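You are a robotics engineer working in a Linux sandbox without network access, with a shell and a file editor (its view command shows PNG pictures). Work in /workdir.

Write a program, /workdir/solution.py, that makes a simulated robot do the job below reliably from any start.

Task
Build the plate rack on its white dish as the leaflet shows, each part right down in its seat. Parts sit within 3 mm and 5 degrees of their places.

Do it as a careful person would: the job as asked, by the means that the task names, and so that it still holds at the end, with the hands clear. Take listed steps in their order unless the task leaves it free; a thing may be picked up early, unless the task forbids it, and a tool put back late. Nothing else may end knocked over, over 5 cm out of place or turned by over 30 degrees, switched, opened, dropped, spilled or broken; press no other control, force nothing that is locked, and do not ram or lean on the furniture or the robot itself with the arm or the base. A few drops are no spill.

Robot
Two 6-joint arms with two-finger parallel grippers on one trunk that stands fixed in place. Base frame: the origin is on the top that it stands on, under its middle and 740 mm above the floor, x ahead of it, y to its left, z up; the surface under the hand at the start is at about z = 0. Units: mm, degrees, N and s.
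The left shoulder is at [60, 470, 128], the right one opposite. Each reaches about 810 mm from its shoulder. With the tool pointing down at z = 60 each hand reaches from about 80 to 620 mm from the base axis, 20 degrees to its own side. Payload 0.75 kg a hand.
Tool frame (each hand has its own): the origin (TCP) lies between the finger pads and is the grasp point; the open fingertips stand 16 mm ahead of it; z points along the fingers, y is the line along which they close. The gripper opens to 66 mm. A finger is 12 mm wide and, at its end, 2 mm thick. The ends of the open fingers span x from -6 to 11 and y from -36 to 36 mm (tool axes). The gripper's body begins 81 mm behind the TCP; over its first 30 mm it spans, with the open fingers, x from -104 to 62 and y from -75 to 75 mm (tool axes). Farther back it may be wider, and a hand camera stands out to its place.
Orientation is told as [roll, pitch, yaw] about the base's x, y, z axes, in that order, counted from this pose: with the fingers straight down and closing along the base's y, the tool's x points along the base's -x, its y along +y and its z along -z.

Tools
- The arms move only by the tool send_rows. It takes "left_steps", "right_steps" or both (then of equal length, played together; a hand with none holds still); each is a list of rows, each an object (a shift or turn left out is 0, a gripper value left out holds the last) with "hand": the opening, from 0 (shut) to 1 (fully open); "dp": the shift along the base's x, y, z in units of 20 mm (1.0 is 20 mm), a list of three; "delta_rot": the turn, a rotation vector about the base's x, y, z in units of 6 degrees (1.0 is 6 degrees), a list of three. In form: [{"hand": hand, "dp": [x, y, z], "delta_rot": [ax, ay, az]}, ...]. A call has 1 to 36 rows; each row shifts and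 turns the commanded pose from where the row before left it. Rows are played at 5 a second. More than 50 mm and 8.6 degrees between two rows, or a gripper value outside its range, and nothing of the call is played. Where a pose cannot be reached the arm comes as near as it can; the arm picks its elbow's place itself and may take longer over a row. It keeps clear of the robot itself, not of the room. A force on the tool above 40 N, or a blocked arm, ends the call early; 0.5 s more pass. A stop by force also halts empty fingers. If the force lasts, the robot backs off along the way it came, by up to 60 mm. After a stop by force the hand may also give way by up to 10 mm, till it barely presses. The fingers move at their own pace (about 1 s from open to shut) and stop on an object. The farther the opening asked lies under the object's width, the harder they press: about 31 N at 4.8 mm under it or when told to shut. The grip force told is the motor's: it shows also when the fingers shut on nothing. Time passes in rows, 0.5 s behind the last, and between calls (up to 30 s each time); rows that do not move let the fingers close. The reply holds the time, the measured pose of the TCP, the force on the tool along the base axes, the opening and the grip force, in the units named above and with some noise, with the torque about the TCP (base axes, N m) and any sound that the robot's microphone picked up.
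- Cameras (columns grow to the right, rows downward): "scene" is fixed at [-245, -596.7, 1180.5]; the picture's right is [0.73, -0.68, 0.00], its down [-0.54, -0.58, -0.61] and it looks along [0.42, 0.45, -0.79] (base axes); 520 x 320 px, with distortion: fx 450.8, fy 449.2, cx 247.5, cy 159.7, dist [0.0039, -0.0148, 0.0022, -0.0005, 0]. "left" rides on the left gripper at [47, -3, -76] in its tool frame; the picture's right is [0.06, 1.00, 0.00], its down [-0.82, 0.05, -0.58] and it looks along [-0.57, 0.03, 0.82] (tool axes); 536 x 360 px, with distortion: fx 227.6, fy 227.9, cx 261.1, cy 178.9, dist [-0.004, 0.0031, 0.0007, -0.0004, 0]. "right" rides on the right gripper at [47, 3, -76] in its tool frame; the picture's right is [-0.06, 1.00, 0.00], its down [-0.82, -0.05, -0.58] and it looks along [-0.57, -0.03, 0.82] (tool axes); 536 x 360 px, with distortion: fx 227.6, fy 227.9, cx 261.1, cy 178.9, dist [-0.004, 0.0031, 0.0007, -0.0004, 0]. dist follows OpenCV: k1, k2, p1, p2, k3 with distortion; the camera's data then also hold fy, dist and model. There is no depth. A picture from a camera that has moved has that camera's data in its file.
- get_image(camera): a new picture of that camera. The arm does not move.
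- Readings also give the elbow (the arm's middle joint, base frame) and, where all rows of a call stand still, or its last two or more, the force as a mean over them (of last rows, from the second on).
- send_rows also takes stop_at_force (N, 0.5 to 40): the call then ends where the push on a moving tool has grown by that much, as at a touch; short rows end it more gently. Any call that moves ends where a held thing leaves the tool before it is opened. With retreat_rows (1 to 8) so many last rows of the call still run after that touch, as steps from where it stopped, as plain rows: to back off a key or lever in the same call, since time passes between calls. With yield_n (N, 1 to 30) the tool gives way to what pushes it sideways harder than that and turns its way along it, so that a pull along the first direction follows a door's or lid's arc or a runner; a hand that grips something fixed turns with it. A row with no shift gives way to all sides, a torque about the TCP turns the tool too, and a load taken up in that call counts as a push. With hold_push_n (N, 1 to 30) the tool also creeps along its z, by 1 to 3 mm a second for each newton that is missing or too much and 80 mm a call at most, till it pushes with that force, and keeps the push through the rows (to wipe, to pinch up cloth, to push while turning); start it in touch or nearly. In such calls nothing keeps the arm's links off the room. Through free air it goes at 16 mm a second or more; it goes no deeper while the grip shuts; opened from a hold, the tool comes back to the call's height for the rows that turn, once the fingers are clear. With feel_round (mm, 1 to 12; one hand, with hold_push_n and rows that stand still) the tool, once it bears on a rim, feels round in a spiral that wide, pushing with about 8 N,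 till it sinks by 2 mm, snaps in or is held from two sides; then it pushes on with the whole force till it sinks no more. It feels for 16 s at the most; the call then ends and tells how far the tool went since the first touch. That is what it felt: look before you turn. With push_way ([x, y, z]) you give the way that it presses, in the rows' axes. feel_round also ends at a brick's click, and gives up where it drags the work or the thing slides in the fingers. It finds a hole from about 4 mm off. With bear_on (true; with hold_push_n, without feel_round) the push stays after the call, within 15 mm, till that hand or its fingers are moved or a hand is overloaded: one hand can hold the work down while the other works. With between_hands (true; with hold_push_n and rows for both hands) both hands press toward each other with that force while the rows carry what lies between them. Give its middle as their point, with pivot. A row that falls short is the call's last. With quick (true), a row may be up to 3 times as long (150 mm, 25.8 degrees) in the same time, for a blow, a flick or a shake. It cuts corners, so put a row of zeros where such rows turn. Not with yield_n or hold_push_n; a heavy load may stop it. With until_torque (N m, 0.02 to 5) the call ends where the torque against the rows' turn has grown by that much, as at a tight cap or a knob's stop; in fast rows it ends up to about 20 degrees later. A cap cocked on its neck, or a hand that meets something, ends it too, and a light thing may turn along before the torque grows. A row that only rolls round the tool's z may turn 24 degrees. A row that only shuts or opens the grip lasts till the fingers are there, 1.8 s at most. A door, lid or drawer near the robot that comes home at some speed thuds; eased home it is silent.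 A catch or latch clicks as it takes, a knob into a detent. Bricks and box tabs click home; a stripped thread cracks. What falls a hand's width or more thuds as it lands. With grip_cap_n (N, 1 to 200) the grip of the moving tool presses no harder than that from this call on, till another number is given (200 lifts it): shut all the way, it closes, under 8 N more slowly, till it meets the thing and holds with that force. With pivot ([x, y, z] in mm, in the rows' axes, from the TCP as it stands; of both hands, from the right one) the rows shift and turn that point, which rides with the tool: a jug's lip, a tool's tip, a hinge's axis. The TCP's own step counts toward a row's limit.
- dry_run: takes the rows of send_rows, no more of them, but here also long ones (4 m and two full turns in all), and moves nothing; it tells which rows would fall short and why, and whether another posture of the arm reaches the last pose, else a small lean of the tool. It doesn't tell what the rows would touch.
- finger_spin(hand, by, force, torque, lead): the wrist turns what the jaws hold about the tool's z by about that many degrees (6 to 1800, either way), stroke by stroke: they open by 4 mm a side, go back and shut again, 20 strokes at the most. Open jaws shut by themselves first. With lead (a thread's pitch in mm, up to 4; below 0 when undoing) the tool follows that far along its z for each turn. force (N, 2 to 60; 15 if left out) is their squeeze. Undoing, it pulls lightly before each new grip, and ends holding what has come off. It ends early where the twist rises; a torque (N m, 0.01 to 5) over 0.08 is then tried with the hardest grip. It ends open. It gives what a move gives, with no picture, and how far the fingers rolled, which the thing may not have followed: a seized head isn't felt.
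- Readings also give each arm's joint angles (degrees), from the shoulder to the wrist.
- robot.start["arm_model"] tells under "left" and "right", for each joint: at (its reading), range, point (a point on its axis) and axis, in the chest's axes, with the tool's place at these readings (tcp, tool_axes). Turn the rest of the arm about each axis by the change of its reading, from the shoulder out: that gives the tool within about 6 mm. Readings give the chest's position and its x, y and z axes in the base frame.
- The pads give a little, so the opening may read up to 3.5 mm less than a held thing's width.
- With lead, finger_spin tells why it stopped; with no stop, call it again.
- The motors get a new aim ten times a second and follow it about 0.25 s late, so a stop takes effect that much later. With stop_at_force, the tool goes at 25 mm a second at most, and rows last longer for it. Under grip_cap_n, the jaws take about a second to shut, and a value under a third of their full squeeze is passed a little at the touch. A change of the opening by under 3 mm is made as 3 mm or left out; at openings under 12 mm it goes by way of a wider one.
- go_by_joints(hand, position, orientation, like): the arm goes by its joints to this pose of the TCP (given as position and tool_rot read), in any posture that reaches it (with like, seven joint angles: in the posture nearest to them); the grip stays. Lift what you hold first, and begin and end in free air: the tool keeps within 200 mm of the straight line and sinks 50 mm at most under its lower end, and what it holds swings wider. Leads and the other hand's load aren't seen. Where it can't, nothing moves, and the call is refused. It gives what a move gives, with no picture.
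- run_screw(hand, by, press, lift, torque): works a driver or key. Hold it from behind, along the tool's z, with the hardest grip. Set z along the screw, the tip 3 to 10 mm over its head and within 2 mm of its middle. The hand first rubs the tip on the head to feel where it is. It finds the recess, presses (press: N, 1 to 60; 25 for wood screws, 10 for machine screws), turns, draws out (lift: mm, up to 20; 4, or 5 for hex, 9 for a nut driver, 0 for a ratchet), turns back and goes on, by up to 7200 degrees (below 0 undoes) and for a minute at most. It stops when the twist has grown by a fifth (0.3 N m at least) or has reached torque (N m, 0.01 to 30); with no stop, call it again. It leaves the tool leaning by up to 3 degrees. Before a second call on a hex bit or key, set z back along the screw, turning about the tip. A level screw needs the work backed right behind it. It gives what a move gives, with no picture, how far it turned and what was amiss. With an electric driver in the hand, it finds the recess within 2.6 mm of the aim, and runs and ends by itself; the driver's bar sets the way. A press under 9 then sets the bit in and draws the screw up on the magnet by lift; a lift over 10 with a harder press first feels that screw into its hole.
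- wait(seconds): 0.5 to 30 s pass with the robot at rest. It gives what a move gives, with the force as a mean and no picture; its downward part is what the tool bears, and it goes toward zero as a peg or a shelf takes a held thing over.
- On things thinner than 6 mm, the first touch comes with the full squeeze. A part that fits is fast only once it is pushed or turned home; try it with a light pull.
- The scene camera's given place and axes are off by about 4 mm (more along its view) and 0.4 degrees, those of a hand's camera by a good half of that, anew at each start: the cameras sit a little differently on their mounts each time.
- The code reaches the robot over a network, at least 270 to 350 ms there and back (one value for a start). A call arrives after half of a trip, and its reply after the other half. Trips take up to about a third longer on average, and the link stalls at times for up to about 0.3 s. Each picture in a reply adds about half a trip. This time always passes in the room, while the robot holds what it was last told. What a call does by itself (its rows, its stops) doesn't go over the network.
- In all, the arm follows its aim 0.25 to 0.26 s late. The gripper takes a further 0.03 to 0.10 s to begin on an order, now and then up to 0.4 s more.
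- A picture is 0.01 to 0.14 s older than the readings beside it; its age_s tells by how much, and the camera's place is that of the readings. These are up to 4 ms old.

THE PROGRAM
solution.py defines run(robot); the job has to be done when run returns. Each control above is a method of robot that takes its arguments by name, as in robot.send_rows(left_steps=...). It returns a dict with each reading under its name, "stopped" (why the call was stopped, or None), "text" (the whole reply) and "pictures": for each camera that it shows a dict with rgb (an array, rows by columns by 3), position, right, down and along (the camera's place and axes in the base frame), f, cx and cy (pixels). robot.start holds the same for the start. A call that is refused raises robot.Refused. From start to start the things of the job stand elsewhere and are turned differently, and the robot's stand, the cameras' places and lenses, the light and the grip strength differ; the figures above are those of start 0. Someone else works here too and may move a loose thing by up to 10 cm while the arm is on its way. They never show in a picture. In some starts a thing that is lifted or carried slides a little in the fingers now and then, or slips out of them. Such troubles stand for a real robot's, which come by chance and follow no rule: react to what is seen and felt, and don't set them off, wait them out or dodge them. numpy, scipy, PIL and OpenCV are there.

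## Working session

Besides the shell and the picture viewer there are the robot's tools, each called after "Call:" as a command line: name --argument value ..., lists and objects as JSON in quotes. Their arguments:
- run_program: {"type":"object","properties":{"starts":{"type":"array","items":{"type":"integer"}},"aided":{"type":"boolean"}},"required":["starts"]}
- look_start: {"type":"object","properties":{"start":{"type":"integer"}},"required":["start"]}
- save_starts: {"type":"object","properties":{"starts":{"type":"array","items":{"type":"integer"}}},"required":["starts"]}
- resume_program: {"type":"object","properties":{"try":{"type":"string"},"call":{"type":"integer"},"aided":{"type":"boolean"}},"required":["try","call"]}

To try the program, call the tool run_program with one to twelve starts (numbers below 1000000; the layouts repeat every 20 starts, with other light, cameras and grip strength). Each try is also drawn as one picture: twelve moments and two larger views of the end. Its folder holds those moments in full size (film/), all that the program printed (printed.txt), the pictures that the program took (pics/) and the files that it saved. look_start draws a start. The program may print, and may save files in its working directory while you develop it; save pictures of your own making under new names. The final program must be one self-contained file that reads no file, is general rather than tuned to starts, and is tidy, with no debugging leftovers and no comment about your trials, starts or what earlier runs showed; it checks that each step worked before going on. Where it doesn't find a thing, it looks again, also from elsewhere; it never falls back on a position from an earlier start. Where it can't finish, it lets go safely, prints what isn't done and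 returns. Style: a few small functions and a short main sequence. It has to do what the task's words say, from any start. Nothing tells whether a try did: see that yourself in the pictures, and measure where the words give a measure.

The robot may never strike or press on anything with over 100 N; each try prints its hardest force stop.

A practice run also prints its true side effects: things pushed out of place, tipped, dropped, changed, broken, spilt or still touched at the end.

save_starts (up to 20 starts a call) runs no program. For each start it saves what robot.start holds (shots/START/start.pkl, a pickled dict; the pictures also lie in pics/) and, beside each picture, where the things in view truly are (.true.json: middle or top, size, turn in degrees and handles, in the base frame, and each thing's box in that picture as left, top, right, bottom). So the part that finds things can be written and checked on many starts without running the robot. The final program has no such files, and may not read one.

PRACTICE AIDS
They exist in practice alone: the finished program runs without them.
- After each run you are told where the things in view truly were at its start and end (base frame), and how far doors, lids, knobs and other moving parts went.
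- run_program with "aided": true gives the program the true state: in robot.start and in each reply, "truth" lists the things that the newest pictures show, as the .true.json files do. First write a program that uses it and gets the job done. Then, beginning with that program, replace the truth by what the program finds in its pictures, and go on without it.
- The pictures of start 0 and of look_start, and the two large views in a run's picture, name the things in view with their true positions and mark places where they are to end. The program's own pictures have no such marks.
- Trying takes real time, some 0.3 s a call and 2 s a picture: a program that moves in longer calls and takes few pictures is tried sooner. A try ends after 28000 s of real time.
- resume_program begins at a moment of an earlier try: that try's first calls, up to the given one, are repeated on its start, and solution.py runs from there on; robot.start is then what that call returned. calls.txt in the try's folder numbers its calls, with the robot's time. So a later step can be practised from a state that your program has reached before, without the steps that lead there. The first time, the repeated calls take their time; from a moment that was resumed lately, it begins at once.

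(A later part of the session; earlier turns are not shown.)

Call:
run_program --starts '[120,122,124,125,127,128,130,131,132,134,139,154]' --aided true

```text
start 120: the program ran to its end; ended at 1477 s after 654 calls; force stops 0; side effects: none; picture: runs/028_start120/film.png
truly, at the start (base frame, mm): cross bar middle [380.0, 432.0, 36.0], turned 88.0 degrees; cross bar middle [478.0, 361.0, 36.0], turned -106.0 degrees; long rail middle [446.0, -1.0, 34.0], turned -90.0 degrees; long rail middle [492.0, -1.0, 34.0], turned -90.0 degrees; plate hoop middle [291.0, 404.0, 69.0], turned -90.0 degrees; plate hoop middle [291.0, 368.0, 69.0], turned -90.0 degrees; plate hoop middle [291.0, 332.0, 69.0], turned -90.0 degrees; plate hoop middle [291.0, 296.0, 69.0], turned -90.0 degrees; plate hoop middle [291.0, 260.0, 69.0], turned -90.0 degrees; plate hoop middle [291.0, 224.0, 69.0], turned -90.0 degrees; glass peg middle [451.0, -239.0, 75.0], turned -90.0 degrees; glass peg middle [451.0, -287.0, 75.0], turned -90.0 degrees; glass peg middle [451.0, -335.0, 75.0], turned -90.0 degrees; glass peg middle [451.0, -383.0, 75.0], turned -90.0 degrees; cutlery cup middle [200.0, -340.0, 59.0], turned 40.0 degrees; cup divider middle [299.0, -366.0, 66.0], turned -90.0 degrees
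truly, at the end (base frame, mm): cross bar middle [305.0, 138.0, 42.0], turned 0.0 degrees; cross bar middle [305.0, -62.0, 42.0], turned 180.0 degrees; long rail middle [260.0, 38.0, 56.0], turned -90.0 degrees; long rail middle [350.0, 38.0, 56.0], turned -90.0 degrees; plate hoop middle [304.0, 113.0, 103.0], turned 90.0 degrees; plate hoop middle [304.0, 53.0, 103.0], turned -90.0 degrees; plate hoop middle [304.0, -7.0, 103.0], turned -90.0 degrees; plate hoop middle [304.0, -37.0, 103.0], turned -90.0 degrees; plate hoop middle [304.0, 23.0, 103.0], turned -90.0 degrees; plate hoop middle [305.0, 83.0, 103.0], turned -90.0 degrees; glass peg middle [225.0, -62.0, 97.0], turned -90.0 degrees; glass peg middle [385.0, -62.0, 97.0], turned -90.0 degrees; glass peg middle [225.0, 138.0, 97.0], turned -45.0 degrees; glass peg middle [385.0, 138.0, 97.0], turned -46.0 degrees; cutlery cup middle [305.0, -134.0, 65.0], turned -90.0 degrees; cup divider middle [305.0, -135.0, 76.0], turned -90.0 degrees
Setback: the hoop is 3.0 mm and 3.1 degrees off its seat.
The rack is built.
calls 654 clock 1476.4 cpu 226

start 122: the program ran to its end; ended at 1725 s after 719 calls; force stops 0; side effects: none; picture: runs/028_start122/film.png
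truly, at the start (base frame, mm): cross bar middle [421.0, 314.0, 36.0], turned -90.0 degrees; cross bar middle [476.0, 314.0, 36.0], turned -90.0 degrees; long rail middle [446.0, -1.0, 34.0], turned -90.0 degrees; long rail middle [492.0, -1.0, 34.0], turned -90.0 degrees; plate hoop middle [291.0, 404.0, 69.0], turned -90.0 degrees; plate hoop middle [291.0, 368.0, 69.0], turned -90.0 degrees; plate hoop middle [291.0, 332.0, 69.0], turned -90.0 degrees; plate hoop middle [291.0, 296.0, 69.0], turned -90.0 degrees; plate hoop middle [291.0, 260.0, 69.0], turned -90.0 degrees; plate hoop middle [291.0, 224.0, 69.0], turned -90.0 degrees; glass peg middle [451.0, -239.0, 75.0], turned -90.0 degrees; glass peg middle [451.0, -287.0, 75.0], turned -90.0 degrees; glass peg middle [451.0, -335.0, 75.0], turned -90.0 degrees; glass peg middle [451.0, -383.0, 75.0], turned -90.0 degrees; cutlery cup middle [357.0, -390.0, 59.0], turned -2.0 degrees; cup divider middle [299.0, -366.0, 66.0], turned -90.0 degrees
truly, at the end (base frame, mm): cross bar middle [305.0, 140.0, 42.0], turned 0.0 degrees; cross bar middle [305.0, -60.0, 42.0], turned 0.0 degrees; long rail middle [260.0, 40.0, 56.0], turned -90.0 degrees; long rail middle [350.0, 40.0, 56.0], turned -90.0 degrees; plate hoop middle [305.0, 117.0, 103.0], turned 90.0 degrees; plate hoop middle [305.0, -5.0, 103.0], turned -89.0 degrees; plate hoop middle [304.0, -35.0, 103.0], turned -90.0 degrees; plate hoop middle [304.0, 25.0, 103.0], turned -90.0 degrees; plate hoop middle [304.0, 55.0, 103.0], turned -89.0 degrees; plate hoop middle [304.0, 85.0, 103.0], turned -89.0 degrees; glass peg middle [225.0, -60.0, 97.0], turned -45.0 degrees; glass peg middle [386.0, -60.0, 97.0], turned -91.0 degrees; glass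 peg middle [225.0, 140.0, 97.0], turned 0.0 degrees; glass peg middle [385.0, 140.0, 97.0], turned 0.0 degrees; cutlery cup middle [306.0, -133.0, 65.0], turned -90.0 degrees; cup divider middle [307.0, -132.0, 76.0], turned -90.0 degrees
Setback: the left arm was stopped: stopped in row 19 (left hand): the held thing left the tool; the commanded pose is now the measured one.
Setback: the hoop has slipped in the fingers.
Setback: there is no free way for the left arm.
Setback: there is no free way for the left arm.
Setback: there is no free way for the left arm.
The rack is built.
calls 719 clock 1724.6 cpu 493

start 124: the program ran to its end; ended at 1563 s after 679 calls; force stops 0; side effects: none; picture: runs/028_start124/film.png
truly, at the start (base frame, mm): cross bar middle [399.0, 292.0, 36.0], turned 81.0 degrees; cross bar middle [492.0, 407.0, 36.0], turned -78.0 degrees; long rail middle [446.0, -1.0, 34.0], turned -90.0 degrees; long rail middle [492.0, -1.0, 34.0], turned -90.0 degrees; plate hoop middle [291.0, 404.0, 69.0], turned -90.0 degrees; plate hoop middle [291.0, 368.0, 69.0], turned -90.0 degrees; plate hoop middle [291.0, 332.0, 69.0], turned -90.0 degrees; plate hoop middle [291.0, 296.0, 69.0], turned -90.0 degrees; plate hoop middle [291.0, 260.0, 69.0], turned -90.0 degrees; plate hoop middle [291.0, 224.0, 69.0], turned -90.0 degrees; glass peg middle [451.0, -239.0, 75.0], turned -90.0 degrees; glass peg middle [451.0, -287.0, 75.0], turned -90.0 degrees; glass peg middle [451.0, -335.0, 75.0], turned -90.0 degrees; glass peg middle [451.0, -383.0, 75.0], turned -90.0 degrees; cutlery cup middle [211.0, -357.0, 59.0], turned -101.0 degrees; cup divider middle [299.0, -366.0, 66.0], turned -90.0 degrees
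truly, at the end (base frame, mm): cross bar middle [306.0, 140.0, 42.0], turned -180.0 degrees; cross bar middle [306.0, -60.0, 42.0], turned -180.0 degrees; long rail middle [261.0, 40.0, 56.0], turned -90.0 degrees; long rail middle [351.0, 40.0, 56.0], turned -90.0 degrees; plate hoop middle [305.0, 115.0, 103.0], turned 90.0 degrees; plate hoop middle [305.0, 55.0, 103.0], turned -90.0 degrees; plate hoop middle [305.0, -35.0, 103.0], turned -89.0 degrees; plate hoop middle [305.0, -5.0, 103.0], turned -90.0 degrees; plate hoop middle [306.0, 25.0, 103.0], turned -90.0 degrees; plate hoop middle [305.0, 85.0, 103.0], turned -89.0 degrees; glass peg middle [226.0, -60.0, 97.0], turned -90.0 degrees; glass peg middle [386.0, -60.0, 97.0], turned -90.0 degrees; glass peg middle [226.0, 140.0, 97.0], turned -46.0 degrees; glass peg middle [386.0, 140.0, 97.0], turned -43.0 degrees; cutlery cup middle [307.0, -133.0, 65.0], turned -90.0 degrees; cup divider middle [307.0, -134.0, 76.0], turned -90.0 degrees
Setback: there is no free way for the left arm.
Setback: there is no free way for the left arm.
Setback: there is no free way for the left arm.
Setback: there is no free way for the left arm.
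Setback: there is no free way for the left arm.
Setback: the hoop is 1.8 mm and 1.6 degrees off its seat.
The rack is built.
calls 679 clock 1563.3 cpu 235

start 125: the program ran to its end; ended at 1733 s after 756 calls; force stops 0; side effects: none; picture: runs/028_start125/film.png
truly, at the start (base frame, mm): cross bar middle [421.0, 314.0, 36.0], turned -90.0 degrees; cross bar middle [476.0, 314.0, 36.0], turned -90.0 degrees; long rail middle [446.0, -1.0, 34.0], turned -90.0 degrees; long rail middle [492.0, -1.0, 34.0], turned -90.0 degrees; plate hoop middle [291.0, 404.0, 69.0], turned -90.0 degrees; plate hoop middle [291.0, 368.0, 69.0], turned -90.0 degrees; plate hoop middle [291.0, 332.0, 69.0], turned -90.0 degrees; plate hoop middle [291.0, 296.0, 69.0], turned -90.0 degrees; plate hoop middle [291.0, 260.0, 69.0], turned -90.0 degrees; plate hoop middle [291.0, 224.0, 69.0], turned -90.0 degrees; glass peg middle [451.0, -239.0, 75.0], turned -90.0 degrees; glass peg middle [451.0, -287.0, 75.0], turned -90.0 degrees; glass peg middle [451.0, -335.0, 75.0], turned -90.0 degrees; glass peg middle [451.0, -383.0, 75.0], turned -90.0 degrees; cutlery cup middle [199.0, -277.0, 59.0], turned -141.0 degrees; cup divider middle [299.0, -366.0, 66.0], turned -90.0 degrees
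truly, at the end (base frame, mm): cross bar middle [307.0, 140.0, 42.0], turned 0.0 degrees; cross bar middle [307.0, -60.0, 42.0], turned 0.0 degrees; long rail middle [262.0, 41.0, 56.0], turned -90.0 degrees; long rail middle [352.0, 41.0, 56.0], turned -90.0 degrees; plate hoop middle [308.0, 116.0, 103.0], turned 90.0 degrees; plate hoop middle [308.0, -5.0, 103.0], turned 90.0 degrees; plate hoop middle [307.0, -34.0, 103.0], turned -90.0 degrees; plate hoop middle [308.0, 26.0, 103.0], turned -90.0 degrees; plate hoop middle [307.0, 56.0, 103.0], turned -90.0 degrees; plate hoop middle [308.0, 86.0, 103.0], turned -90.0 degrees; glass peg middle [227.0, -60.0, 97.0], turned -91.0 degrees; glass peg middle [387.0, -60.0, 97.0], turned -90.0 degrees; glass peg middle [228.0, 140.0, 97.0], turned -82.0 degrees; glass peg middle [388.0, 141.0, 97.0], turned -45.0 degrees; cutlery cup middle [307.0, -132.0, 65.0], turned 90.0 degrees; cup divider middle [307.0, -133.0, 76.0], turned -90.0 degrees
Setback: the left arm was stopped: stopped in row 9 (left hand): the held thing left the tool; the commanded pose is now the measured one.
Setback: the hoop is 2.8 mm and 2.8 degrees off its seat.
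The rack is built.
calls 756 clock 1733.2 cpu 309

start 127: the program ran to its end; ended at 1618 s after 706 calls; force stops 0; side effects: none; picture: runs/028_start127/film.png
truly, at the start (base frame, mm): cross bar middle [421.0, 314.0, 36.0], turned -90.0 degrees; cross bar middle [457.0, 246.0, 36.0], turned 90.0 degrees; long rail middle [446.0, -1.0, 34.0], turned -90.0 degrees; long rail middle [492.0, -1.0, 34.0], turned -90.0 degrees; plate hoop middle [291.0, 404.0, 69.0], turned -90.0 degrees; plate hoop middle [291.0, 368.0, 69.0], turned -90.0 degrees; plate hoop middle [291.0, 332.0, 69.0], turned -90.0 degrees; plate hoop middle [291.0, 296.0, 69.0], turned -90.0 degrees; plate hoop middle [291.0, 260.0, 69.0], turned -90.0 degrees; plate hoop middle [291.0, 224.0, 69.0], turned -90.0 degrees; glass peg middle [451.0, -239.0, 75.0], turned -90.0 degrees; glass peg middle [451.0, -287.0, 75.0], turned -90.0 degrees; glass peg middle [451.0, -335.0, 75.0], turned -90.0 degrees; glass peg middle [451.0, -383.0, 75.0], turned -90.0 degrees; cutlery cup middle [372.0, -320.0, 59.0], turned 3.0 degrees; cup divider middle [299.0, -366.0, 66.0], turned -90.0 degrees
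truly, at the end (base frame, mm): cross bar middle [306.0, 140.0, 42.0], turned 0.0 degrees; cross bar middle [306.0, -60.0, 42.0], turned -180.0 degrees; long rail middle [261.0, 40.0, 56.0], turned -90.0 degrees; long rail middle [351.0, 40.0, 56.0], turned -90.0 degrees; plate hoop middle [306.0, 115.0, 103.0], turned 90.0 degrees; plate hoop middle [306.0, -5.0, 103.0], turned -90.0 degrees; plate hoop middle [305.0, -35.0, 103.0], turned -90.0 degrees; plate hoop middle [305.0, 26.0, 103.0], turned -90.0 degrees; plate hoop middle [306.0, 56.0, 103.0], turned -90.0 degrees; plate hoop middle [305.0, 85.0, 103.0], turned -90.0 degrees; glass peg middle [225.0, -60.0, 97.0], turned -90.0 degrees; glass peg middle [386.0, -60.0, 97.0], turned -45.0 degrees; glass peg middle [227.0, 140.0, 97.0], turned -88.0 degrees; glass peg middle [386.0, 140.0, 97.0], turned -44.0 degrees; cutlery cup middle [306.0, -132.0, 65.0], turned -90.0 degrees; cup divider middle [305.0, -132.0, 76.0], turned -90.0 degrees
Setback: the hoop is 2.1 mm and 1.7 degrees off its seat.
Setback: the cup is not seen where it should be.
The rack is built.
calls 706 clock 1617.8 cpu 289

start 128: the program ran to its end; ended at 1341 s after 603 calls; force stops 0; side effects: none; picture: runs/028_start128/film.png
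truly, at the start (base frame, mm): cross bar middle [421.0, 314.0, 36.0], turned -90.0 degrees; cross bar middle [501.0, 369.0, 36.0], turned 96.0 degrees; long rail middle [446.0, -1.0, 34.0], turned -90.0 degrees; long rail middle [492.0, -1.0, 34.0], turned -90.0 degrees; plate hoop middle [291.0, 404.0, 69.0], turned -90.0 degrees; plate hoop middle [291.0, 368.0, 69.0], turned -90.0 degrees; plate hoop middle [291.0, 332.0, 69.0], turned -90.0 degrees; plate hoop middle [291.0, 296.0, 69.0], turned -90.0 degrees; plate hoop middle [291.0, 260.0, 69.0], turned -90.0 degrees; plate hoop middle [291.0, 224.0, 69.0], turned -90.0 degrees; glass peg middle [451.0, -239.0, 75.0], turned -90.0 degrees; glass peg middle [451.0, -287.0, 75.0], turned -90.0 degrees; glass peg middle [451.0, -335.0, 75.0], turned -90.0 degrees; glass peg middle [451.0, -383.0, 75.0], turned -90.0 degrees; cutlery cup middle [211.0, -342.0, 59.0], turned -40.0 degrees; cup divider middle [299.0, -366.0, 66.0], turned -90.0 degrees
truly, at the end (base frame, mm): cross bar middle [306.0, 140.0, 42.0], turned 0.0 degrees; cross bar middle [306.0, -60.0, 42.0], turned -180.0 degrees; long rail middle [261.0, 40.0, 56.0], turned -90.0 degrees; long rail middle [351.0, 41.0, 56.0], turned -90.0 degrees; plate hoop middle [305.0, 115.0, 103.0], turned 91.0 degrees; plate hoop middle [305.0, 56.0, 103.0], turned -89.0 degrees; plate hoop middle [306.0, -5.0, 103.0], turned -90.0 degrees; plate hoop middle [305.0, -34.0, 103.0], turned -90.0 degrees; plate hoop middle [305.0, 26.0, 103.0], turned -90.0 degrees; plate hoop middle [306.0, 86.0, 103.0], turned -90.0 degrees; glass peg middle [226.0, -59.0, 97.0], turned -45.0 degrees; glass peg middle [386.0, -60.0, 97.0], turned -90.0 degrees; glass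 peg middle [226.0, 141.0, 97.0], turned -46.0 degrees; glass peg middle [386.0, 140.0, 97.0], turned -1.0 degrees; cutlery cup middle [307.0, -132.0, 65.0], turned -90.0 degrees; cup divider middle [307.0, -133.0, 76.0], turned -90.0 degrees
The rack is built.
calls 603 clock 1340.6 cpu 223

start 130: the program ran to its end; ended at 1355 s after 612 calls; force stops 0; side effects: none; picture: runs/028_start130/film.png
truly, at the start (base frame, mm): cross bar middle [392.0, 359.0, 36.0], turned 86.0 degrees; cross bar middle [518.0, 335.0, 34.0], turned -53.0 degrees; long rail middle [446.0, -1.0, 34.0], turned -90.0 degrees; long rail middle [492.0, -1.0, 34.0], turned -90.0 degrees; plate hoop middle [291.0, 404.0, 69.0], turned -90.0 degrees; plate hoop middle [291.0, 368.0, 69.0], turned -90.0 degrees; plate hoop middle [291.0, 332.0, 69.0], turned -90.0 degrees; plate hoop middle [291.0, 296.0, 69.0], turned -90.0 degrees; plate hoop middle [291.0, 260.0, 69.0], turned -90.0 degrees; plate hoop middle [291.0, 224.0, 69.0], turned -90.0 degrees; glass peg middle [451.0, -239.0, 75.0], turned -90.0 degrees; glass peg middle [451.0, -287.0, 75.0], turned -90.0 degrees; glass peg middle [451.0, -335.0, 75.0], turned -90.0 degrees; glass peg middle [451.0, -383.0, 75.0], turned -90.0 degrees; cutlery cup middle [196.0, -255.0, 59.0], turned -121.0 degrees; cup divider middle [299.0, -366.0, 66.0], turned -90.0 degrees
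truly, at the end (base frame, mm): cross bar middle [306.0, 140.0, 42.0], turned -180.0 degrees; cross bar middle [305.0, -60.0, 42.0], turned 0.0 degrees; long rail middle [260.0, 40.0, 56.0], turned -90.0 degrees; long rail middle [350.0, 40.0, 56.0], turned -90.0 degrees; plate hoop middle [305.0, 115.0, 103.0], turned -89.0 degrees; plate hoop middle [305.0, 25.0, 103.0], turned -89.0 degrees; plate hoop middle [305.0, -35.0, 103.0], turned -89.0 degrees; plate hoop middle [304.0, -5.0, 103.0], turned -89.0 degrees; plate hoop middle [305.0, 55.0, 103.0], turned -89.0 degrees; plate hoop middle [305.0, 85.0, 103.0], turned -89.0 degrees; glass peg middle [225.0, -60.0, 97.0], turned -90.0 degrees; glass peg middle [385.0, -60.0, 97.0], turned -90.0 degrees; glass peg middle [225.0, 140.0, 97.0], turned -44.0 degrees; glass peg middle [386.0, 140.0, 97.0], turned -56.0 degrees; cutlery cup middle [306.0, -133.0, 65.0], turned 90.0 degrees; cup divider middle [306.0, -133.0, 76.0], turned -90.0 degrees
The rack is built.
calls 612 clock 1354.7 cpu 225

start 131: the program ran to its end; ended at 1393 s after 624 calls; force stops 0; side effects: none; picture: runs/028_start131/film.png
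truly, at the start (base frame, mm): cross bar middle [423.0, 362.0, 36.0], turned -96.0 degrees; cross bar middle [478.0, 296.0, 36.0], turned 88.0 degrees; long rail middle [446.0, -1.0, 34.0], turned -90.0 degrees; long rail middle [492.0, -1.0, 34.0], turned -90.0 degrees; plate hoop middle [291.0, 404.0, 69.0], turned -90.0 degrees; plate hoop middle [291.0, 368.0, 69.0], turned -90.0 degrees; plate hoop middle [291.0, 332.0, 69.0], turned -90.0 degrees; plate hoop middle [291.0, 296.0, 69.0], turned -90.0 degrees; plate hoop middle [291.0, 260.0, 69.0], turned -90.0 degrees; plate hoop middle [291.0, 224.0, 69.0], turned -90.0 degrees; glass peg middle [451.0, -239.0, 75.0], turned -90.0 degrees; glass peg middle [451.0, -287.0, 75.0], turned -90.0 degrees; glass peg middle [451.0, -335.0, 75.0], turned -90.0 degrees; glass peg middle [451.0, -383.0, 75.0], turned -90.0 degrees; cutlery cup middle [290.0, -278.0, 59.0], turned -105.0 degrees; cup divider middle [299.0, -366.0, 66.0], turned -90.0 degrees
truly, at the end (base frame, mm): cross bar middle [307.0, 140.0, 42.0], turned 0.0 degrees; cross bar middle [306.0, -60.0, 42.0], turned -180.0 degrees; long rail middle [262.0, 40.0, 56.0], turned -90.0 degrees; long rail middle [351.0, 40.0, 56.0], turned -90.0 degrees; plate hoop middle [307.0, 115.0, 103.0], turned 90.0 degrees; plate hoop middle [306.0, -5.0, 103.0], turned -89.0 degrees; plate hoop middle [306.0, -34.0, 103.0], turned -90.0 degrees; plate hoop middle [306.0, 25.0, 103.0], turned -90.0 degrees; plate hoop middle [306.0, 55.0, 103.0], turned -90.0 degrees; plate hoop middle [306.0, 85.0, 103.0], turned -89.0 degrees; glass peg middle [227.0, -60.0, 97.0], turned -45.0 degrees; glass peg middle [387.0, -60.0, 97.0], turned -90.0 degrees; glass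 peg middle [227.0, 140.0, 97.0], turned 1.0 degrees; glass peg middle [387.0, 140.0, 97.0], turned 0.0 degrees; cutlery cup middle [307.0, -133.0, 65.0], turned -90.0 degrees; cup divider middle [307.0, -133.0, 76.0], turned -90.0 degrees
The rack is built.
calls 624 clock 1392.9 cpu 227

start 132: the program ran to its end; ended at 1404 s after 618 calls; force stops 0; side effects: none; picture: runs/028_start132/film.png
truly, at the start (base frame, mm): cross bar middle [421.0, 314.0, 36.0], turned -90.0 degrees; cross bar middle [503.0, 382.0, 36.0], turned -115.0 degrees; long rail middle [446.0, -1.0, 34.0], turned -90.0 degrees; long rail middle [493.0, -105.0, 34.0], turned 93.0 degrees; plate hoop middle [291.0, 404.0, 69.0], turned -90.0 degrees; plate hoop middle [291.0, 368.0, 69.0], turned -90.0 degrees; plate hoop middle [291.0, 332.0, 69.0], turned -90.0 degrees; plate hoop middle [291.0, 296.0, 69.0], turned -90.0 degrees; plate hoop middle [291.0, 260.0, 69.0], turned -90.0 degrees; plate hoop middle [291.0, 224.0, 69.0], turned -90.0 degrees; glass peg middle [451.0, -239.0, 75.0], turned -90.0 degrees; glass peg middle [451.0, -287.0, 75.0], turned -90.0 degrees; glass peg middle [451.0, -335.0, 75.0], turned -90.0 degrees; glass peg middle [451.0, -383.0, 75.0], turned -90.0 degrees; cutlery cup middle [197.0, -287.0, 59.0], turned 92.0 degrees; cup divider middle [299.0, -366.0, 66.0], turned -90.0 degrees
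truly, at the end (base frame, mm): cross bar middle [306.0, 140.0, 42.0], turned 0.0 degrees; cross bar middle [306.0, -60.0, 42.0], turned -180.0 degrees; long rail middle [351.0, 40.0, 56.0], turned -90.0 degrees; long rail middle [261.0, 40.0, 56.0], turned 90.0 degrees; plate hoop middle [306.0, 115.0, 103.0], turned 90.0 degrees; plate hoop middle [306.0, 56.0, 103.0], turned -90.0 degrees; plate hoop middle [305.0, -35.0, 103.0], turned -90.0 degrees; plate hoop middle [305.0, -5.0, 103.0], turned -90.0 degrees; plate hoop middle [306.0, 25.0, 103.0], turned -90.0 degrees; plate hoop middle [305.0, 86.0, 103.0], turned -90.0 degrees; glass peg middle [226.0, -60.0, 97.0], turned -90.0 degrees; glass peg middle [386.0, -60.0, 97.0], turned -90.0 degrees; glass peg middle [226.0, 140.0, 97.0], turned 26.0 degrees; glass peg middle [386.0, 140.0, 97.0], turned -30.0 degrees; cutlery cup middle [307.0, -132.0, 65.0], turned 90.0 degrees; cup divider middle [307.0, -133.0, 76.0], turned -90.0 degrees
The rack is built.
calls 618 clock 1404.0 cpu 225

start 134: the program ran to its end; ended at 1887 s after 615 calls; force stops 0; side effects: none; picture: runs/028_start134/film.png
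truly, at the start (base frame, mm): cross bar middle [437.0, 312.0, 36.0], turned -90.0 degrees; cross bar middle [545.0, 378.0, 9.0], turned -87.0 degrees; long rail middle [446.0, -1.0, 34.0], turned -90.0 degrees; long rail middle [492.0, -1.0, 34.0], turned -90.0 degrees; plate hoop middle [291.0, 404.0, 69.0], turned -90.0 degrees; plate hoop middle [291.0, 368.0, 69.0], turned -90.0 degrees; plate hoop middle [291.0, 332.0, 69.0], turned -90.0 degrees; plate hoop middle [291.0, 296.0, 69.0], turned -90.0 degrees; plate hoop middle [291.0, 260.0, 69.0], turned -90.0 degrees; plate hoop middle [291.0, 224.0, 69.0], turned -90.0 degrees; glass peg middle [451.0, -239.0, 75.0], turned -90.0 degrees; glass peg middle [451.0, -287.0, 75.0], turned -90.0 degrees; glass peg middle [451.0, -335.0, 75.0], turned -90.0 degrees; glass peg middle [451.0, -383.0, 75.0], turned -90.0 degrees; cutlery cup middle [201.0, -333.0, 59.0], turned -54.0 degrees; cup divider middle [299.0, -366.0, 66.0], turned -90.0 degrees
truly, at the end (base frame, mm): cross bar middle [307.0, -62.0, 42.0], turned 0.0 degrees; cross bar middle [451.0, 316.0, 25.0], turned 106.0 degrees; long rail middle [446.0, -1.0, 34.0], turned -90.0 degrees; long rail middle [492.0, -1.0, 34.0], turned -90.0 degrees; plate hoop middle [291.0, 404.0, 69.0], turned -90.0 degrees; plate hoop middle [291.0, 368.0, 69.0], turned -90.0 degrees; plate hoop middle [291.0, 332.0, 69.0], turned -90.0 degrees; plate hoop middle [291.0, 296.0, 69.0], turned -90.0 degrees; plate hoop middle [291.0, 260.0, 69.0], turned -90.0 degrees; plate hoop middle [291.0, 224.0, 69.0], turned -90.0 degrees; glass peg middle [451.0, -287.0, 75.0], turned -90.0 degrees; glass peg middle [451.0, -335.0, 75.0], turned -90.0 degrees; glass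 peg middle [451.0, -383.0, 75.0], turned -90.0 degrees; cutlery cup middle [201.0, -333.0, 59.0], turned -54.0 degrees; cup divider middle [301.0, -366.0, 66.0], turned -90.0 degrees; coupling nut middle [251.0, -694.0, 31.0], turned -90.0 degrees
Setback: the left arm was stopped: stopped in row 10 (left hand): the held thing left the tool; the commanded pose is now the measured one.
Setback: the left arm was stopped: stopped in row 6 (left hand): the held thing left the tool; the commanded pose is now the measured one.
Setback: the left arm was stopped: stopped in row 9 (left hand): the held thing left the tool; the commanded pose is now the measured one.
Setback: the left arm cannot reach that far.
Setback: the bar is not seen where it should be.
Setback: the bar does not go into its seat.
Setback: the bar does not go into its seat.
Setback: the bar does not go into its seat.
Setback: the bar does not go into its seat.
Setback: the bar does not go into its seat.
Giving up: a bar could not be set.
Not in its seat: bar, rail, rail, hoop, hoop, hoop, hoop, hoop, hoop, peg, peg, peg, peg, cup, divider.
calls 615 clock 1886.7 cpu 779

start 139: the program ran to its end; ended at 1640 s after 746 calls; force stops 0; side effects: none; picture: runs/028_start139/film.png
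truly, at the start (base frame, mm): cross bar middle [421.0, 314.0, 36.0], turned -90.0 degrees; cross bar middle [476.0, 314.0, 36.0], turned -90.0 degrees; long rail middle [453.0, 65.0, 34.0], turned 88.0 degrees; long rail middle [492.0, -1.0, 34.0], turned -90.0 degrees; plate hoop middle [291.0, 404.0, 69.0], turned -90.0 degrees; plate hoop middle [291.0, 368.0, 69.0], turned -90.0 degrees; plate hoop middle [291.0, 332.0, 69.0], turned -90.0 degrees; plate hoop middle [291.0, 296.0, 69.0], turned -90.0 degrees; plate hoop middle [291.0, 260.0, 69.0], turned -90.0 degrees; plate hoop middle [291.0, 224.0, 69.0], turned -90.0 degrees; glass peg middle [451.0, -239.0, 75.0], turned -90.0 degrees; glass peg middle [451.0, -287.0, 75.0], turned -90.0 degrees; glass peg middle [451.0, -335.0, 75.0], turned -90.0 degrees; glass peg middle [451.0, -383.0, 75.0], turned -90.0 degrees; cutlery cup middle [211.0, -349.0, 59.0], turned -96.0 degrees; cup divider middle [299.0, -366.0, 66.0], turned -90.0 degrees
truly, at the end (base frame, mm): cross bar middle [306.0, 138.0, 42.0], turned 0.0 degrees; cross bar middle [307.0, -62.0, 42.0], turned 0.0 degrees; long rail middle [351.0, 38.0, 56.0], turned 90.0 degrees; long rail middle [261.0, 38.0, 56.0], turned -90.0 degrees; plate hoop middle [306.0, 113.0, 103.0], turned 90.0 degrees; plate hoop middle [306.0, -7.0, 103.0], turned -90.0 degrees; plate hoop middle [306.0, -37.0, 103.0], turned -90.0 degrees; plate hoop middle [306.0, 23.0, 103.0], turned -90.0 degrees; plate hoop middle [306.0, 53.0, 103.0], turned -90.0 degrees; plate hoop middle [306.0, 83.0, 103.0], turned -90.0 degrees; glass peg middle [451.0, -239.0, 75.0], turned -90.0 degrees; glass peg middle [451.0, -287.0, 75.0], turned -90.0 degrees; glass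 peg middle [226.0, 138.0, 97.0], turned -33.0 degrees; glass peg middle [386.0, 138.0, 97.0], turned 0.0 degrees; cutlery cup middle [211.0, -349.0, 59.0], turned -96.0 degrees; cup divider middle [301.0, -366.0, 66.0], turned -90.0 degrees
Setback: the peg does not go into its seat.
Setback: the peg does not go into its seat.
A view is left out: the left arm cannot reach that place.
A view is left out: the left arm cannot reach that place.
A view is left out: the left arm cannot reach that place.
A view is left out: the left arm cannot reach that place.
A view is left out: the left arm cannot reach that place.
Setback: the left arm cannot reach that place.
Setback: the left arm cannot reach that place.
Setback: the left arm cannot reach that place.
Setback: the left arm cannot reach that place.
Setback: the left arm cannot reach that place.
Setback: the left arm cannot reach that place.
Setback: the left arm cannot reach that place.
Setback: the left arm cannot reach that place.
Setback: the left arm cannot reach that place.
Giving up: a peg could not be set.
The left arm is not parked: the left arm cannot reach that place.
Not in its seat: peg, peg, cup, divider.
calls 746 clock 1639.4 cpu 322

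start 154: the program ran to its end; ended at 645 s after 228 calls; force stops 0; side effects: none; picture: runs/028_start154/film.png
truly, at the start (base frame, mm): cross bar middle [437.0, 312.0, 36.0], turned -90.0 degrees; cross bar middle [545.0, 378.0, 9.0], turned -87.0 degrees; long rail middle [446.0, -1.0, 34.0], turned -90.0 degrees; long rail middle [492.0, -1.0, 34.0], turned -90.0 degrees; plate hoop middle [291.0, 404.0, 69.0], turned -90.0 degrees; plate hoop middle [291.0, 368.0, 69.0], turned -90.0 degrees; plate hoop middle [291.0, 332.0, 69.0], turned -90.0 degrees; plate hoop middle [291.0, 296.0, 69.0], turned -90.0 degrees; plate hoop middle [291.0, 260.0, 69.0], turned -90.0 degrees; plate hoop middle [291.0, 224.0, 69.0], turned -90.0 degrees; glass peg middle [451.0, -239.0, 75.0], turned -90.0 degrees; glass peg middle [451.0, -287.0, 75.0], turned -90.0 degrees; glass peg middle [451.0, -335.0, 75.0], turned -90.0 degrees; glass peg middle [451.0, -383.0, 75.0], turned -90.0 degrees; cutlery cup middle [201.0, -333.0, 59.0], turned -54.0 degrees; cup divider middle [299.0, -366.0, 66.0], turned -90.0 degrees
truly, at the end (base frame, mm): cross bar middle [306.0, -61.0, 42.0], turned 0.0 degrees; cross bar middle [452.0, 289.0, 25.0], turned -102.0 degrees; long rail middle [446.0, -1.0, 34.0], turned -90.0 degrees; long rail middle [492.0, -1.0, 34.0], turned -90.0 degrees; plate hoop middle [291.0, 404.0, 69.0], turned -90.0 degrees; plate hoop middle [291.0, 368.0, 69.0], turned -90.0 degrees; plate hoop middle [291.0, 332.0, 69.0], turned -90.0 degrees; plate hoop middle [291.0, 296.0, 69.0], turned -90.0 degrees; plate hoop middle [291.0, 260.0, 69.0], turned -90.0 degrees; plate hoop middle [291.0, 224.0, 69.0], turned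 -90.0 degrees; glass peg middle [451.0, -287.0, 75.0], turned -90.0 degrees; glass peg middle [451.0, -335.0, 75.0], turned -90.0 degrees; glass peg middle [451.0, -383.0, 75.0], turned -90.0 degrees; cutlery cup middle [201.0, -333.0, 59.0], turned -54.0 degrees; cup divider middle [299.0, -366.0, 66.0], turned -90.0 degrees; coupling nut middle [251.0, -694.0, 31.0], turned -90.0 degrees
e way for the left arm.
A view is left out: there is no free way for the left arm.
A view is left out: there is no free way for the left arm.
A view is left out: there is no free way for the left arm.
A view is left out: there is no free way for the left arm.
A view is left out: there is no free way for the left arm.
A view is left out: there is no free way for the left arm.
A view is left out: there is no free way for the left arm.
A view is left out: there is no free way for the left arm.
A view is left out: there is no free way for the left arm.
A view is left out: there is no free way for the left arm.
A view is left out: there is no free way for the left arm.
A view is left out: there is no free way for the left arm.
A view is left out: there is no free way for the left arm.
A view is left out: there is no free way for the left arm.
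A view is left out: there is no free way for the left arm.
A view is left out: there is no free way for the left arm.
A view is left out: there is no free way for the left arm.
A view is left out: there is no free way for the left arm.
A view is left out: there is no free way for the left arm.
A view is left out: there is no free way for the left arm.
A view is left out: there is no free way for the left arm.
A view is left out: there is no free way for the left arm.
A view is left out: there is no free way for the left arm.
A view is left out: there is no free way for the left arm.
A view is left out: there is no free way for the left arm.
A view is left out: there is no free way for the left arm.
A view is left out: there is no free way for the left arm.
A view is left out: there is no free way for the left arm.
A view is left out: there is no free way for the left arm.
A view is left out: there is no free way for the left arm.
A view is left out: there is no free way for the left arm.
A view is left out: there is no free way for the left arm.
A view is left out: there is no free way for the left arm.
A view is left out: there is no free way for the left arm.
A view is left out: there is no free way for the left arm.
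A view is left out: there is no free way for the left arm.
A view is left out: there is no free way for the left arm.
A view is left out: there is no free way for the left arm.
Giving up: the bar is not found.
The left arm is not parked: there is no free way for the left arm.
Not in its seat: bar, rail, rail, hoop, hoop, hoop, hoop, hoop, hoop, peg, peg, peg, peg, cup, divider.
calls 228 clock 643.4 cpu 465
```

```bash
cd /workdir; for s in 124 122; do echo == $s; grep -n -B4 -A1 "TROUBLE in.*no free way" runs/028_start$s/log.txt | grep -v guess | cut -c1-170 | sed -e 's/  */ /g' | head -24; done
```

```text
== 124
99- 26 65 === move bar 0 left grip 1
100- 26 65 > approach
101- 26 65 travel room 30 height 229 2
102- 27 100 travel room -1 height 386 0
103: 27 100 TROUBLE in approach there is no free way for the left arm
104- 27 100 SETBACK there is no free way for the left arm
--
114- 34 120 === move bar 0 left grip 1
115- 34 120 > approach
116- 34 120 travel room 30 height 219 2
117- 35 127 travel room -1 height 396 0
118: 35 127 TROUBLE in approach there is no free way for the left arm
119- 35 127 SETBACK there is no free way for the left arm
--
129- 42 147 === move bar 0 left grip 1
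130- 42 147 > approach
131- 42 147 travel room 30 height 220 2
132- 43 154 travel room -1 height 386 0
133: 43 154 TROUBLE in approach there is no free way for the left arm
134- 43 154 SETBACK there is no free way for the left arm
--
144- 50 174 === move bar 0 left grip 1
145- 50 174 > approach
146- 50 174 travel room 30 height 220 2
== 122
631- 385 895 > next_move
632- 385 895 === move hoop [439. 217.6 18.7 89.9 0. 178.2] left grip 168
633- 385 895 > approach
634- 385 895 travel room -1 height 392 0
635: 385 895 TROUBLE in approach there is no free way for the left arm
636- 385 895 SETBACK there is no free way for the left arm
637- 385 895 > next_move
638- 385 895 === move hoop [389.6 243.8 18.7 89.9 -0.1 106.8] left grip 168
639- 385 895 > approach
640- 385 895 travel room -1 height 392 0
641: 385 895 TROUBLE in approach there is no free way for the left arm
642- 385 895 SETBACK there is no free way for the left arm
643- 385 895 > next_move
644- 385 895 === move hoop [406.3 203.9 18.7 89.9 -0. 134.4] left grip 168
645- 385 895 > approach
646- 385 895 travel room -1 height 392 0
647: 385 895 TROUBLE in approach there is no free way for the left arm
648- 385 895 SETBACK there is no free way for the left arm
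```

```bash
cd /workdir && grep -e "=== move" -e SETBACK -e TROUBLE -e "after lower" -e '!!' -e 'grasp off' runs/028_start139/log.txt | awk '$1>440' | cut -c1-130 | sed -e 's/  */ /g' | head -50; echo; for s in 154 134; do echo == $s; grep -e "=== move" -e SETBACK  -e "after lower" -e '!!' -e 'grasp off' runs/028_start$s/log.txt | cut -c1-150 | sed -e 's/  */ /g' | head -42; done
```

```text
 449 1031 grasp off [ 0.1 -0. -0.3] [ 0. 0.2 -0. ] op 8.5
 460 1053 after lower [ 2.1 19. ]
 470 1069 after lower [ 2. 19.3]
 479 1084 after lower [ 1.2 18.4]
 488 1099 after lower [ 4. 20.5]
 498 1115 after lower [ 2.3 18.7]
 508 1132 after lower [ 3.8 20.6]
 521 1156 after lower [ 6. 20.5]
 532 1175 after lower [ 2. 18.9]
 534 1178 TROUBLE in insert the peg does not go into its seat
 534 1178 SETBACK the peg does not go into its seat
 544 1198 after lower [ 2.1 18.9]
 553 1213 after lower [ 1.1 18.5]
 568 1240 after lower [2.6 1.8]
 586 1302 === move peg 11 left grip 0
 596 1356 grasp off [-0.4 0. -0.2] [-0. -0. 0.] op 8.5
 607 1380 after lower [ 2.2 19.6]
 616 1395 after lower [ 2. 18.9]
 625 1410 after lower [ 1.9 18.9]
 634 1426 after lower [ 3.6 19.9]
 645 1445 after lower [ 3. 20.5]
 655 1462 after lower [ 3.3 20.5]
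 664 1477 after lower [ 4. 21.2]
 673 1492 after lower [ 1.3 19.4]
 675 1495 TROUBLE in insert the peg does not go into its seat
 675 1495 SETBACK the peg does not go into its seat
 685 1516 after lower [ 3.3 20.5]
 694 1531 after lower [ 2. 19.1]
 709 1558 after lower [1. 0.1]
 714 1566 === move peg 11 left grip 0
 725 1596 grasp off [-1.1 -0. -0. ] [-0. -0. -0.] op 8.5
 741 1629 after lower [3. 2.]
 746 1639 === move peg 12 right grip 0
 746 1639 TROUBLE in approach the left arm cannot reach that place
 746 1639 SETBACK the left arm cannot reach that place
 746 1639 === move peg 12 right grip 0
 746 1639 TROUBLE in approach the left arm cannot reach that place
 746 1639 SETBACK the left arm cannot reach that place
 746 1639 === move peg 12 right grip 0
 746 1639 TROUBLE in approach the left arm cannot reach that place
 746 1639 SETBACK the left arm cannot reach that place
 746 1639 === move peg 12 right grip 0
 746 1639 TROUBLE in approach the left arm cannot reach that place
 746 1639 SETBACK the left arm cannot reach that place
 746 1639 === move peg 12 right grip 0
 746 1639 TROUBLE in approach the left arm cannot reach that place
 746 1639 SETBACK the left arm cannot reach that place
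 746 1639 === move peg 12 right grip 2
 746 1639 TROUBLE in approach the left arm cannot reach that place
 746 1639 SETBACK the left arm cannot reach that place

== 154
 26 66 === move bar 0 left grip 1
 37 123 grasp off [-0.9 -0. 1.4] [-0. -0.1 0. ] op 17.3
 54 159 after lower [ 0.5 -0.1]
 58 166 === move bar [433.5 295.2 25.1 90. -0. 75.3] left grip 24
 70 223 grasp off [-0.7 0. -3.3] [-0. -0.4 -0. ] op 39.1
 81 243 after lower [2.7 0.5]
 85 252 === move bar [ 287.6 73. 111. -175.5 90. 9.4] left grip 16
 95 298 grasp off [ 0.4 -0. -0.6] [ 0. 0.1 -0. ] op 39.1
 107 325 after lower [4.1 5.3]
 116 339 after lower [3.3 5.2]
 125 353 after lower [3.8 5.3]
 127 356 SETBACK the bar does not go into its seat
 138 381 after lower [3.9 1.6]
 161 480 === move bar [ 307.6 17.1 111. -165.2 89.9 19.1] left grip 16
 171 532 grasp off [ 1.1 -0. -1.4] [-0. 0.1 0. ] op 39.1
 184 561 after lower [3.7 5.6]
 198 585 after lower [3.2 5.1]
 209 603 after lower [5. 5.]
 211 606 SETBACK the bar does not go into its seat
 223 635 after lower [3. 1.1]
== 134
 26 64 === move bar 0 left grip 1
 36 119 grasp off [ 1.7 0. -0.5] [-0. 0. 0.] op 17.5
 37 119 !! stopped in row 10 (left hand): the held thing left the tool; the commanded pose is now the measured one []
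 37 122 SETBACK the left arm was stopped: stopped in row 10 (left hand): the held thing left the tool; the commanded pose is now the measured one
 60 210 === move bar 0 left grip 1
 72 238 grasp off [ 1.1 -0. 1.4] [ 0. 0.2 -0. ] op 17.5
 88 271 after lower [ 1.5 -0.3]
 92 280 === move bar [442.7 337.1 25.1 90. -0. -73.4] left grip 22
 105 336 grasp off [-0.8 0. -0.8] [ 0. 0. -0.] op 39.3
 118 363 after lower [3.1 0.2]
 122 370 === move bar [ 345.5 21. 111. -175.6 89.9 2.7] left grip 16
 131 406 grasp off [ 0.6 0. -1.1] [-0. -0.1 -0. ] op 38.9
 134 410 !! stopped in row 6 (left hand): the held thing left the tool; the commanded pose is now the measured one []
 134 414 SETBACK the left arm was stopped: stopped in row 6 (left hand): the held thing left the tool; the commanded pose is now the measured one
 157 502 === move bar [ 299.7 10.9 111. -159.2 89.9 3.7] left grip 15
 168 548 grasp off [-2.2 0. -2.1] [-0. 0. -0.] op 39.3
 171 551 !! stopped in row 9 (left hand): the held thing left the tool; the commanded pose is now the measured one []
 171 556 SETBACK the left arm was stopped: stopped in row 9 (left hand): the held thing left the tool; the commanded pose is now the measured one
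 193 648 === move bar [295.3 7.9 111. -37.7 89.9 7. ] left grip 17
 197 683 SETBACK the bar is not seen where it should be
 217 770 === move bar [ 333. 31.8 111. -149.6 89.9 10.1] left grip 15
 228 815 grasp off [-1.1 -0. -2.4] [-0. -0. -0.] op 39.3
 242 846 after lower [1.8 6.5]
 255 868 after lower [2.4 6.5]
 265 883 after lower [2.4 6.5]
 267 886 SETBACK the bar does not go into its seat
 277 909 after lower [2.2 0.3]
 300 1007 === move bar [ 315.3 72.3 111. -167.4 89.9 10. ] left grip 15
 310 1047 grasp off [ 0.2 -0. -0.1] [-0. -0.1 -0. ] op 38.9
 326 1083 after lower [3.6 5.9]
 336 1099 after lower [2.8 5.7]
 345 1114 after lower [2.5 5.7]
 347 1118 SETBACK the bar does not go into its seat
 358 1143 after lower [2. 0.5]
 381 1241 === move bar [ 320.3 81. 111. -150.4 89.9 10.9] left grip 15
 393 1290 grasp off [0.6 0. 2.7] [-0. -0. -0.] op 39.3
 405 1317 after lower [1.8 5.9]
 417 1337 after lower [2.2 6.1]
 426 1352 after lower [3.2 5.8]
 428 1356 SETBACK the bar does not go into its seat
 439 1381 after lower [3.1 0.5]
 462 1479 === move bar [ 311.4 10.1 111. -169.3 89.9 14.6] left grip 15
```

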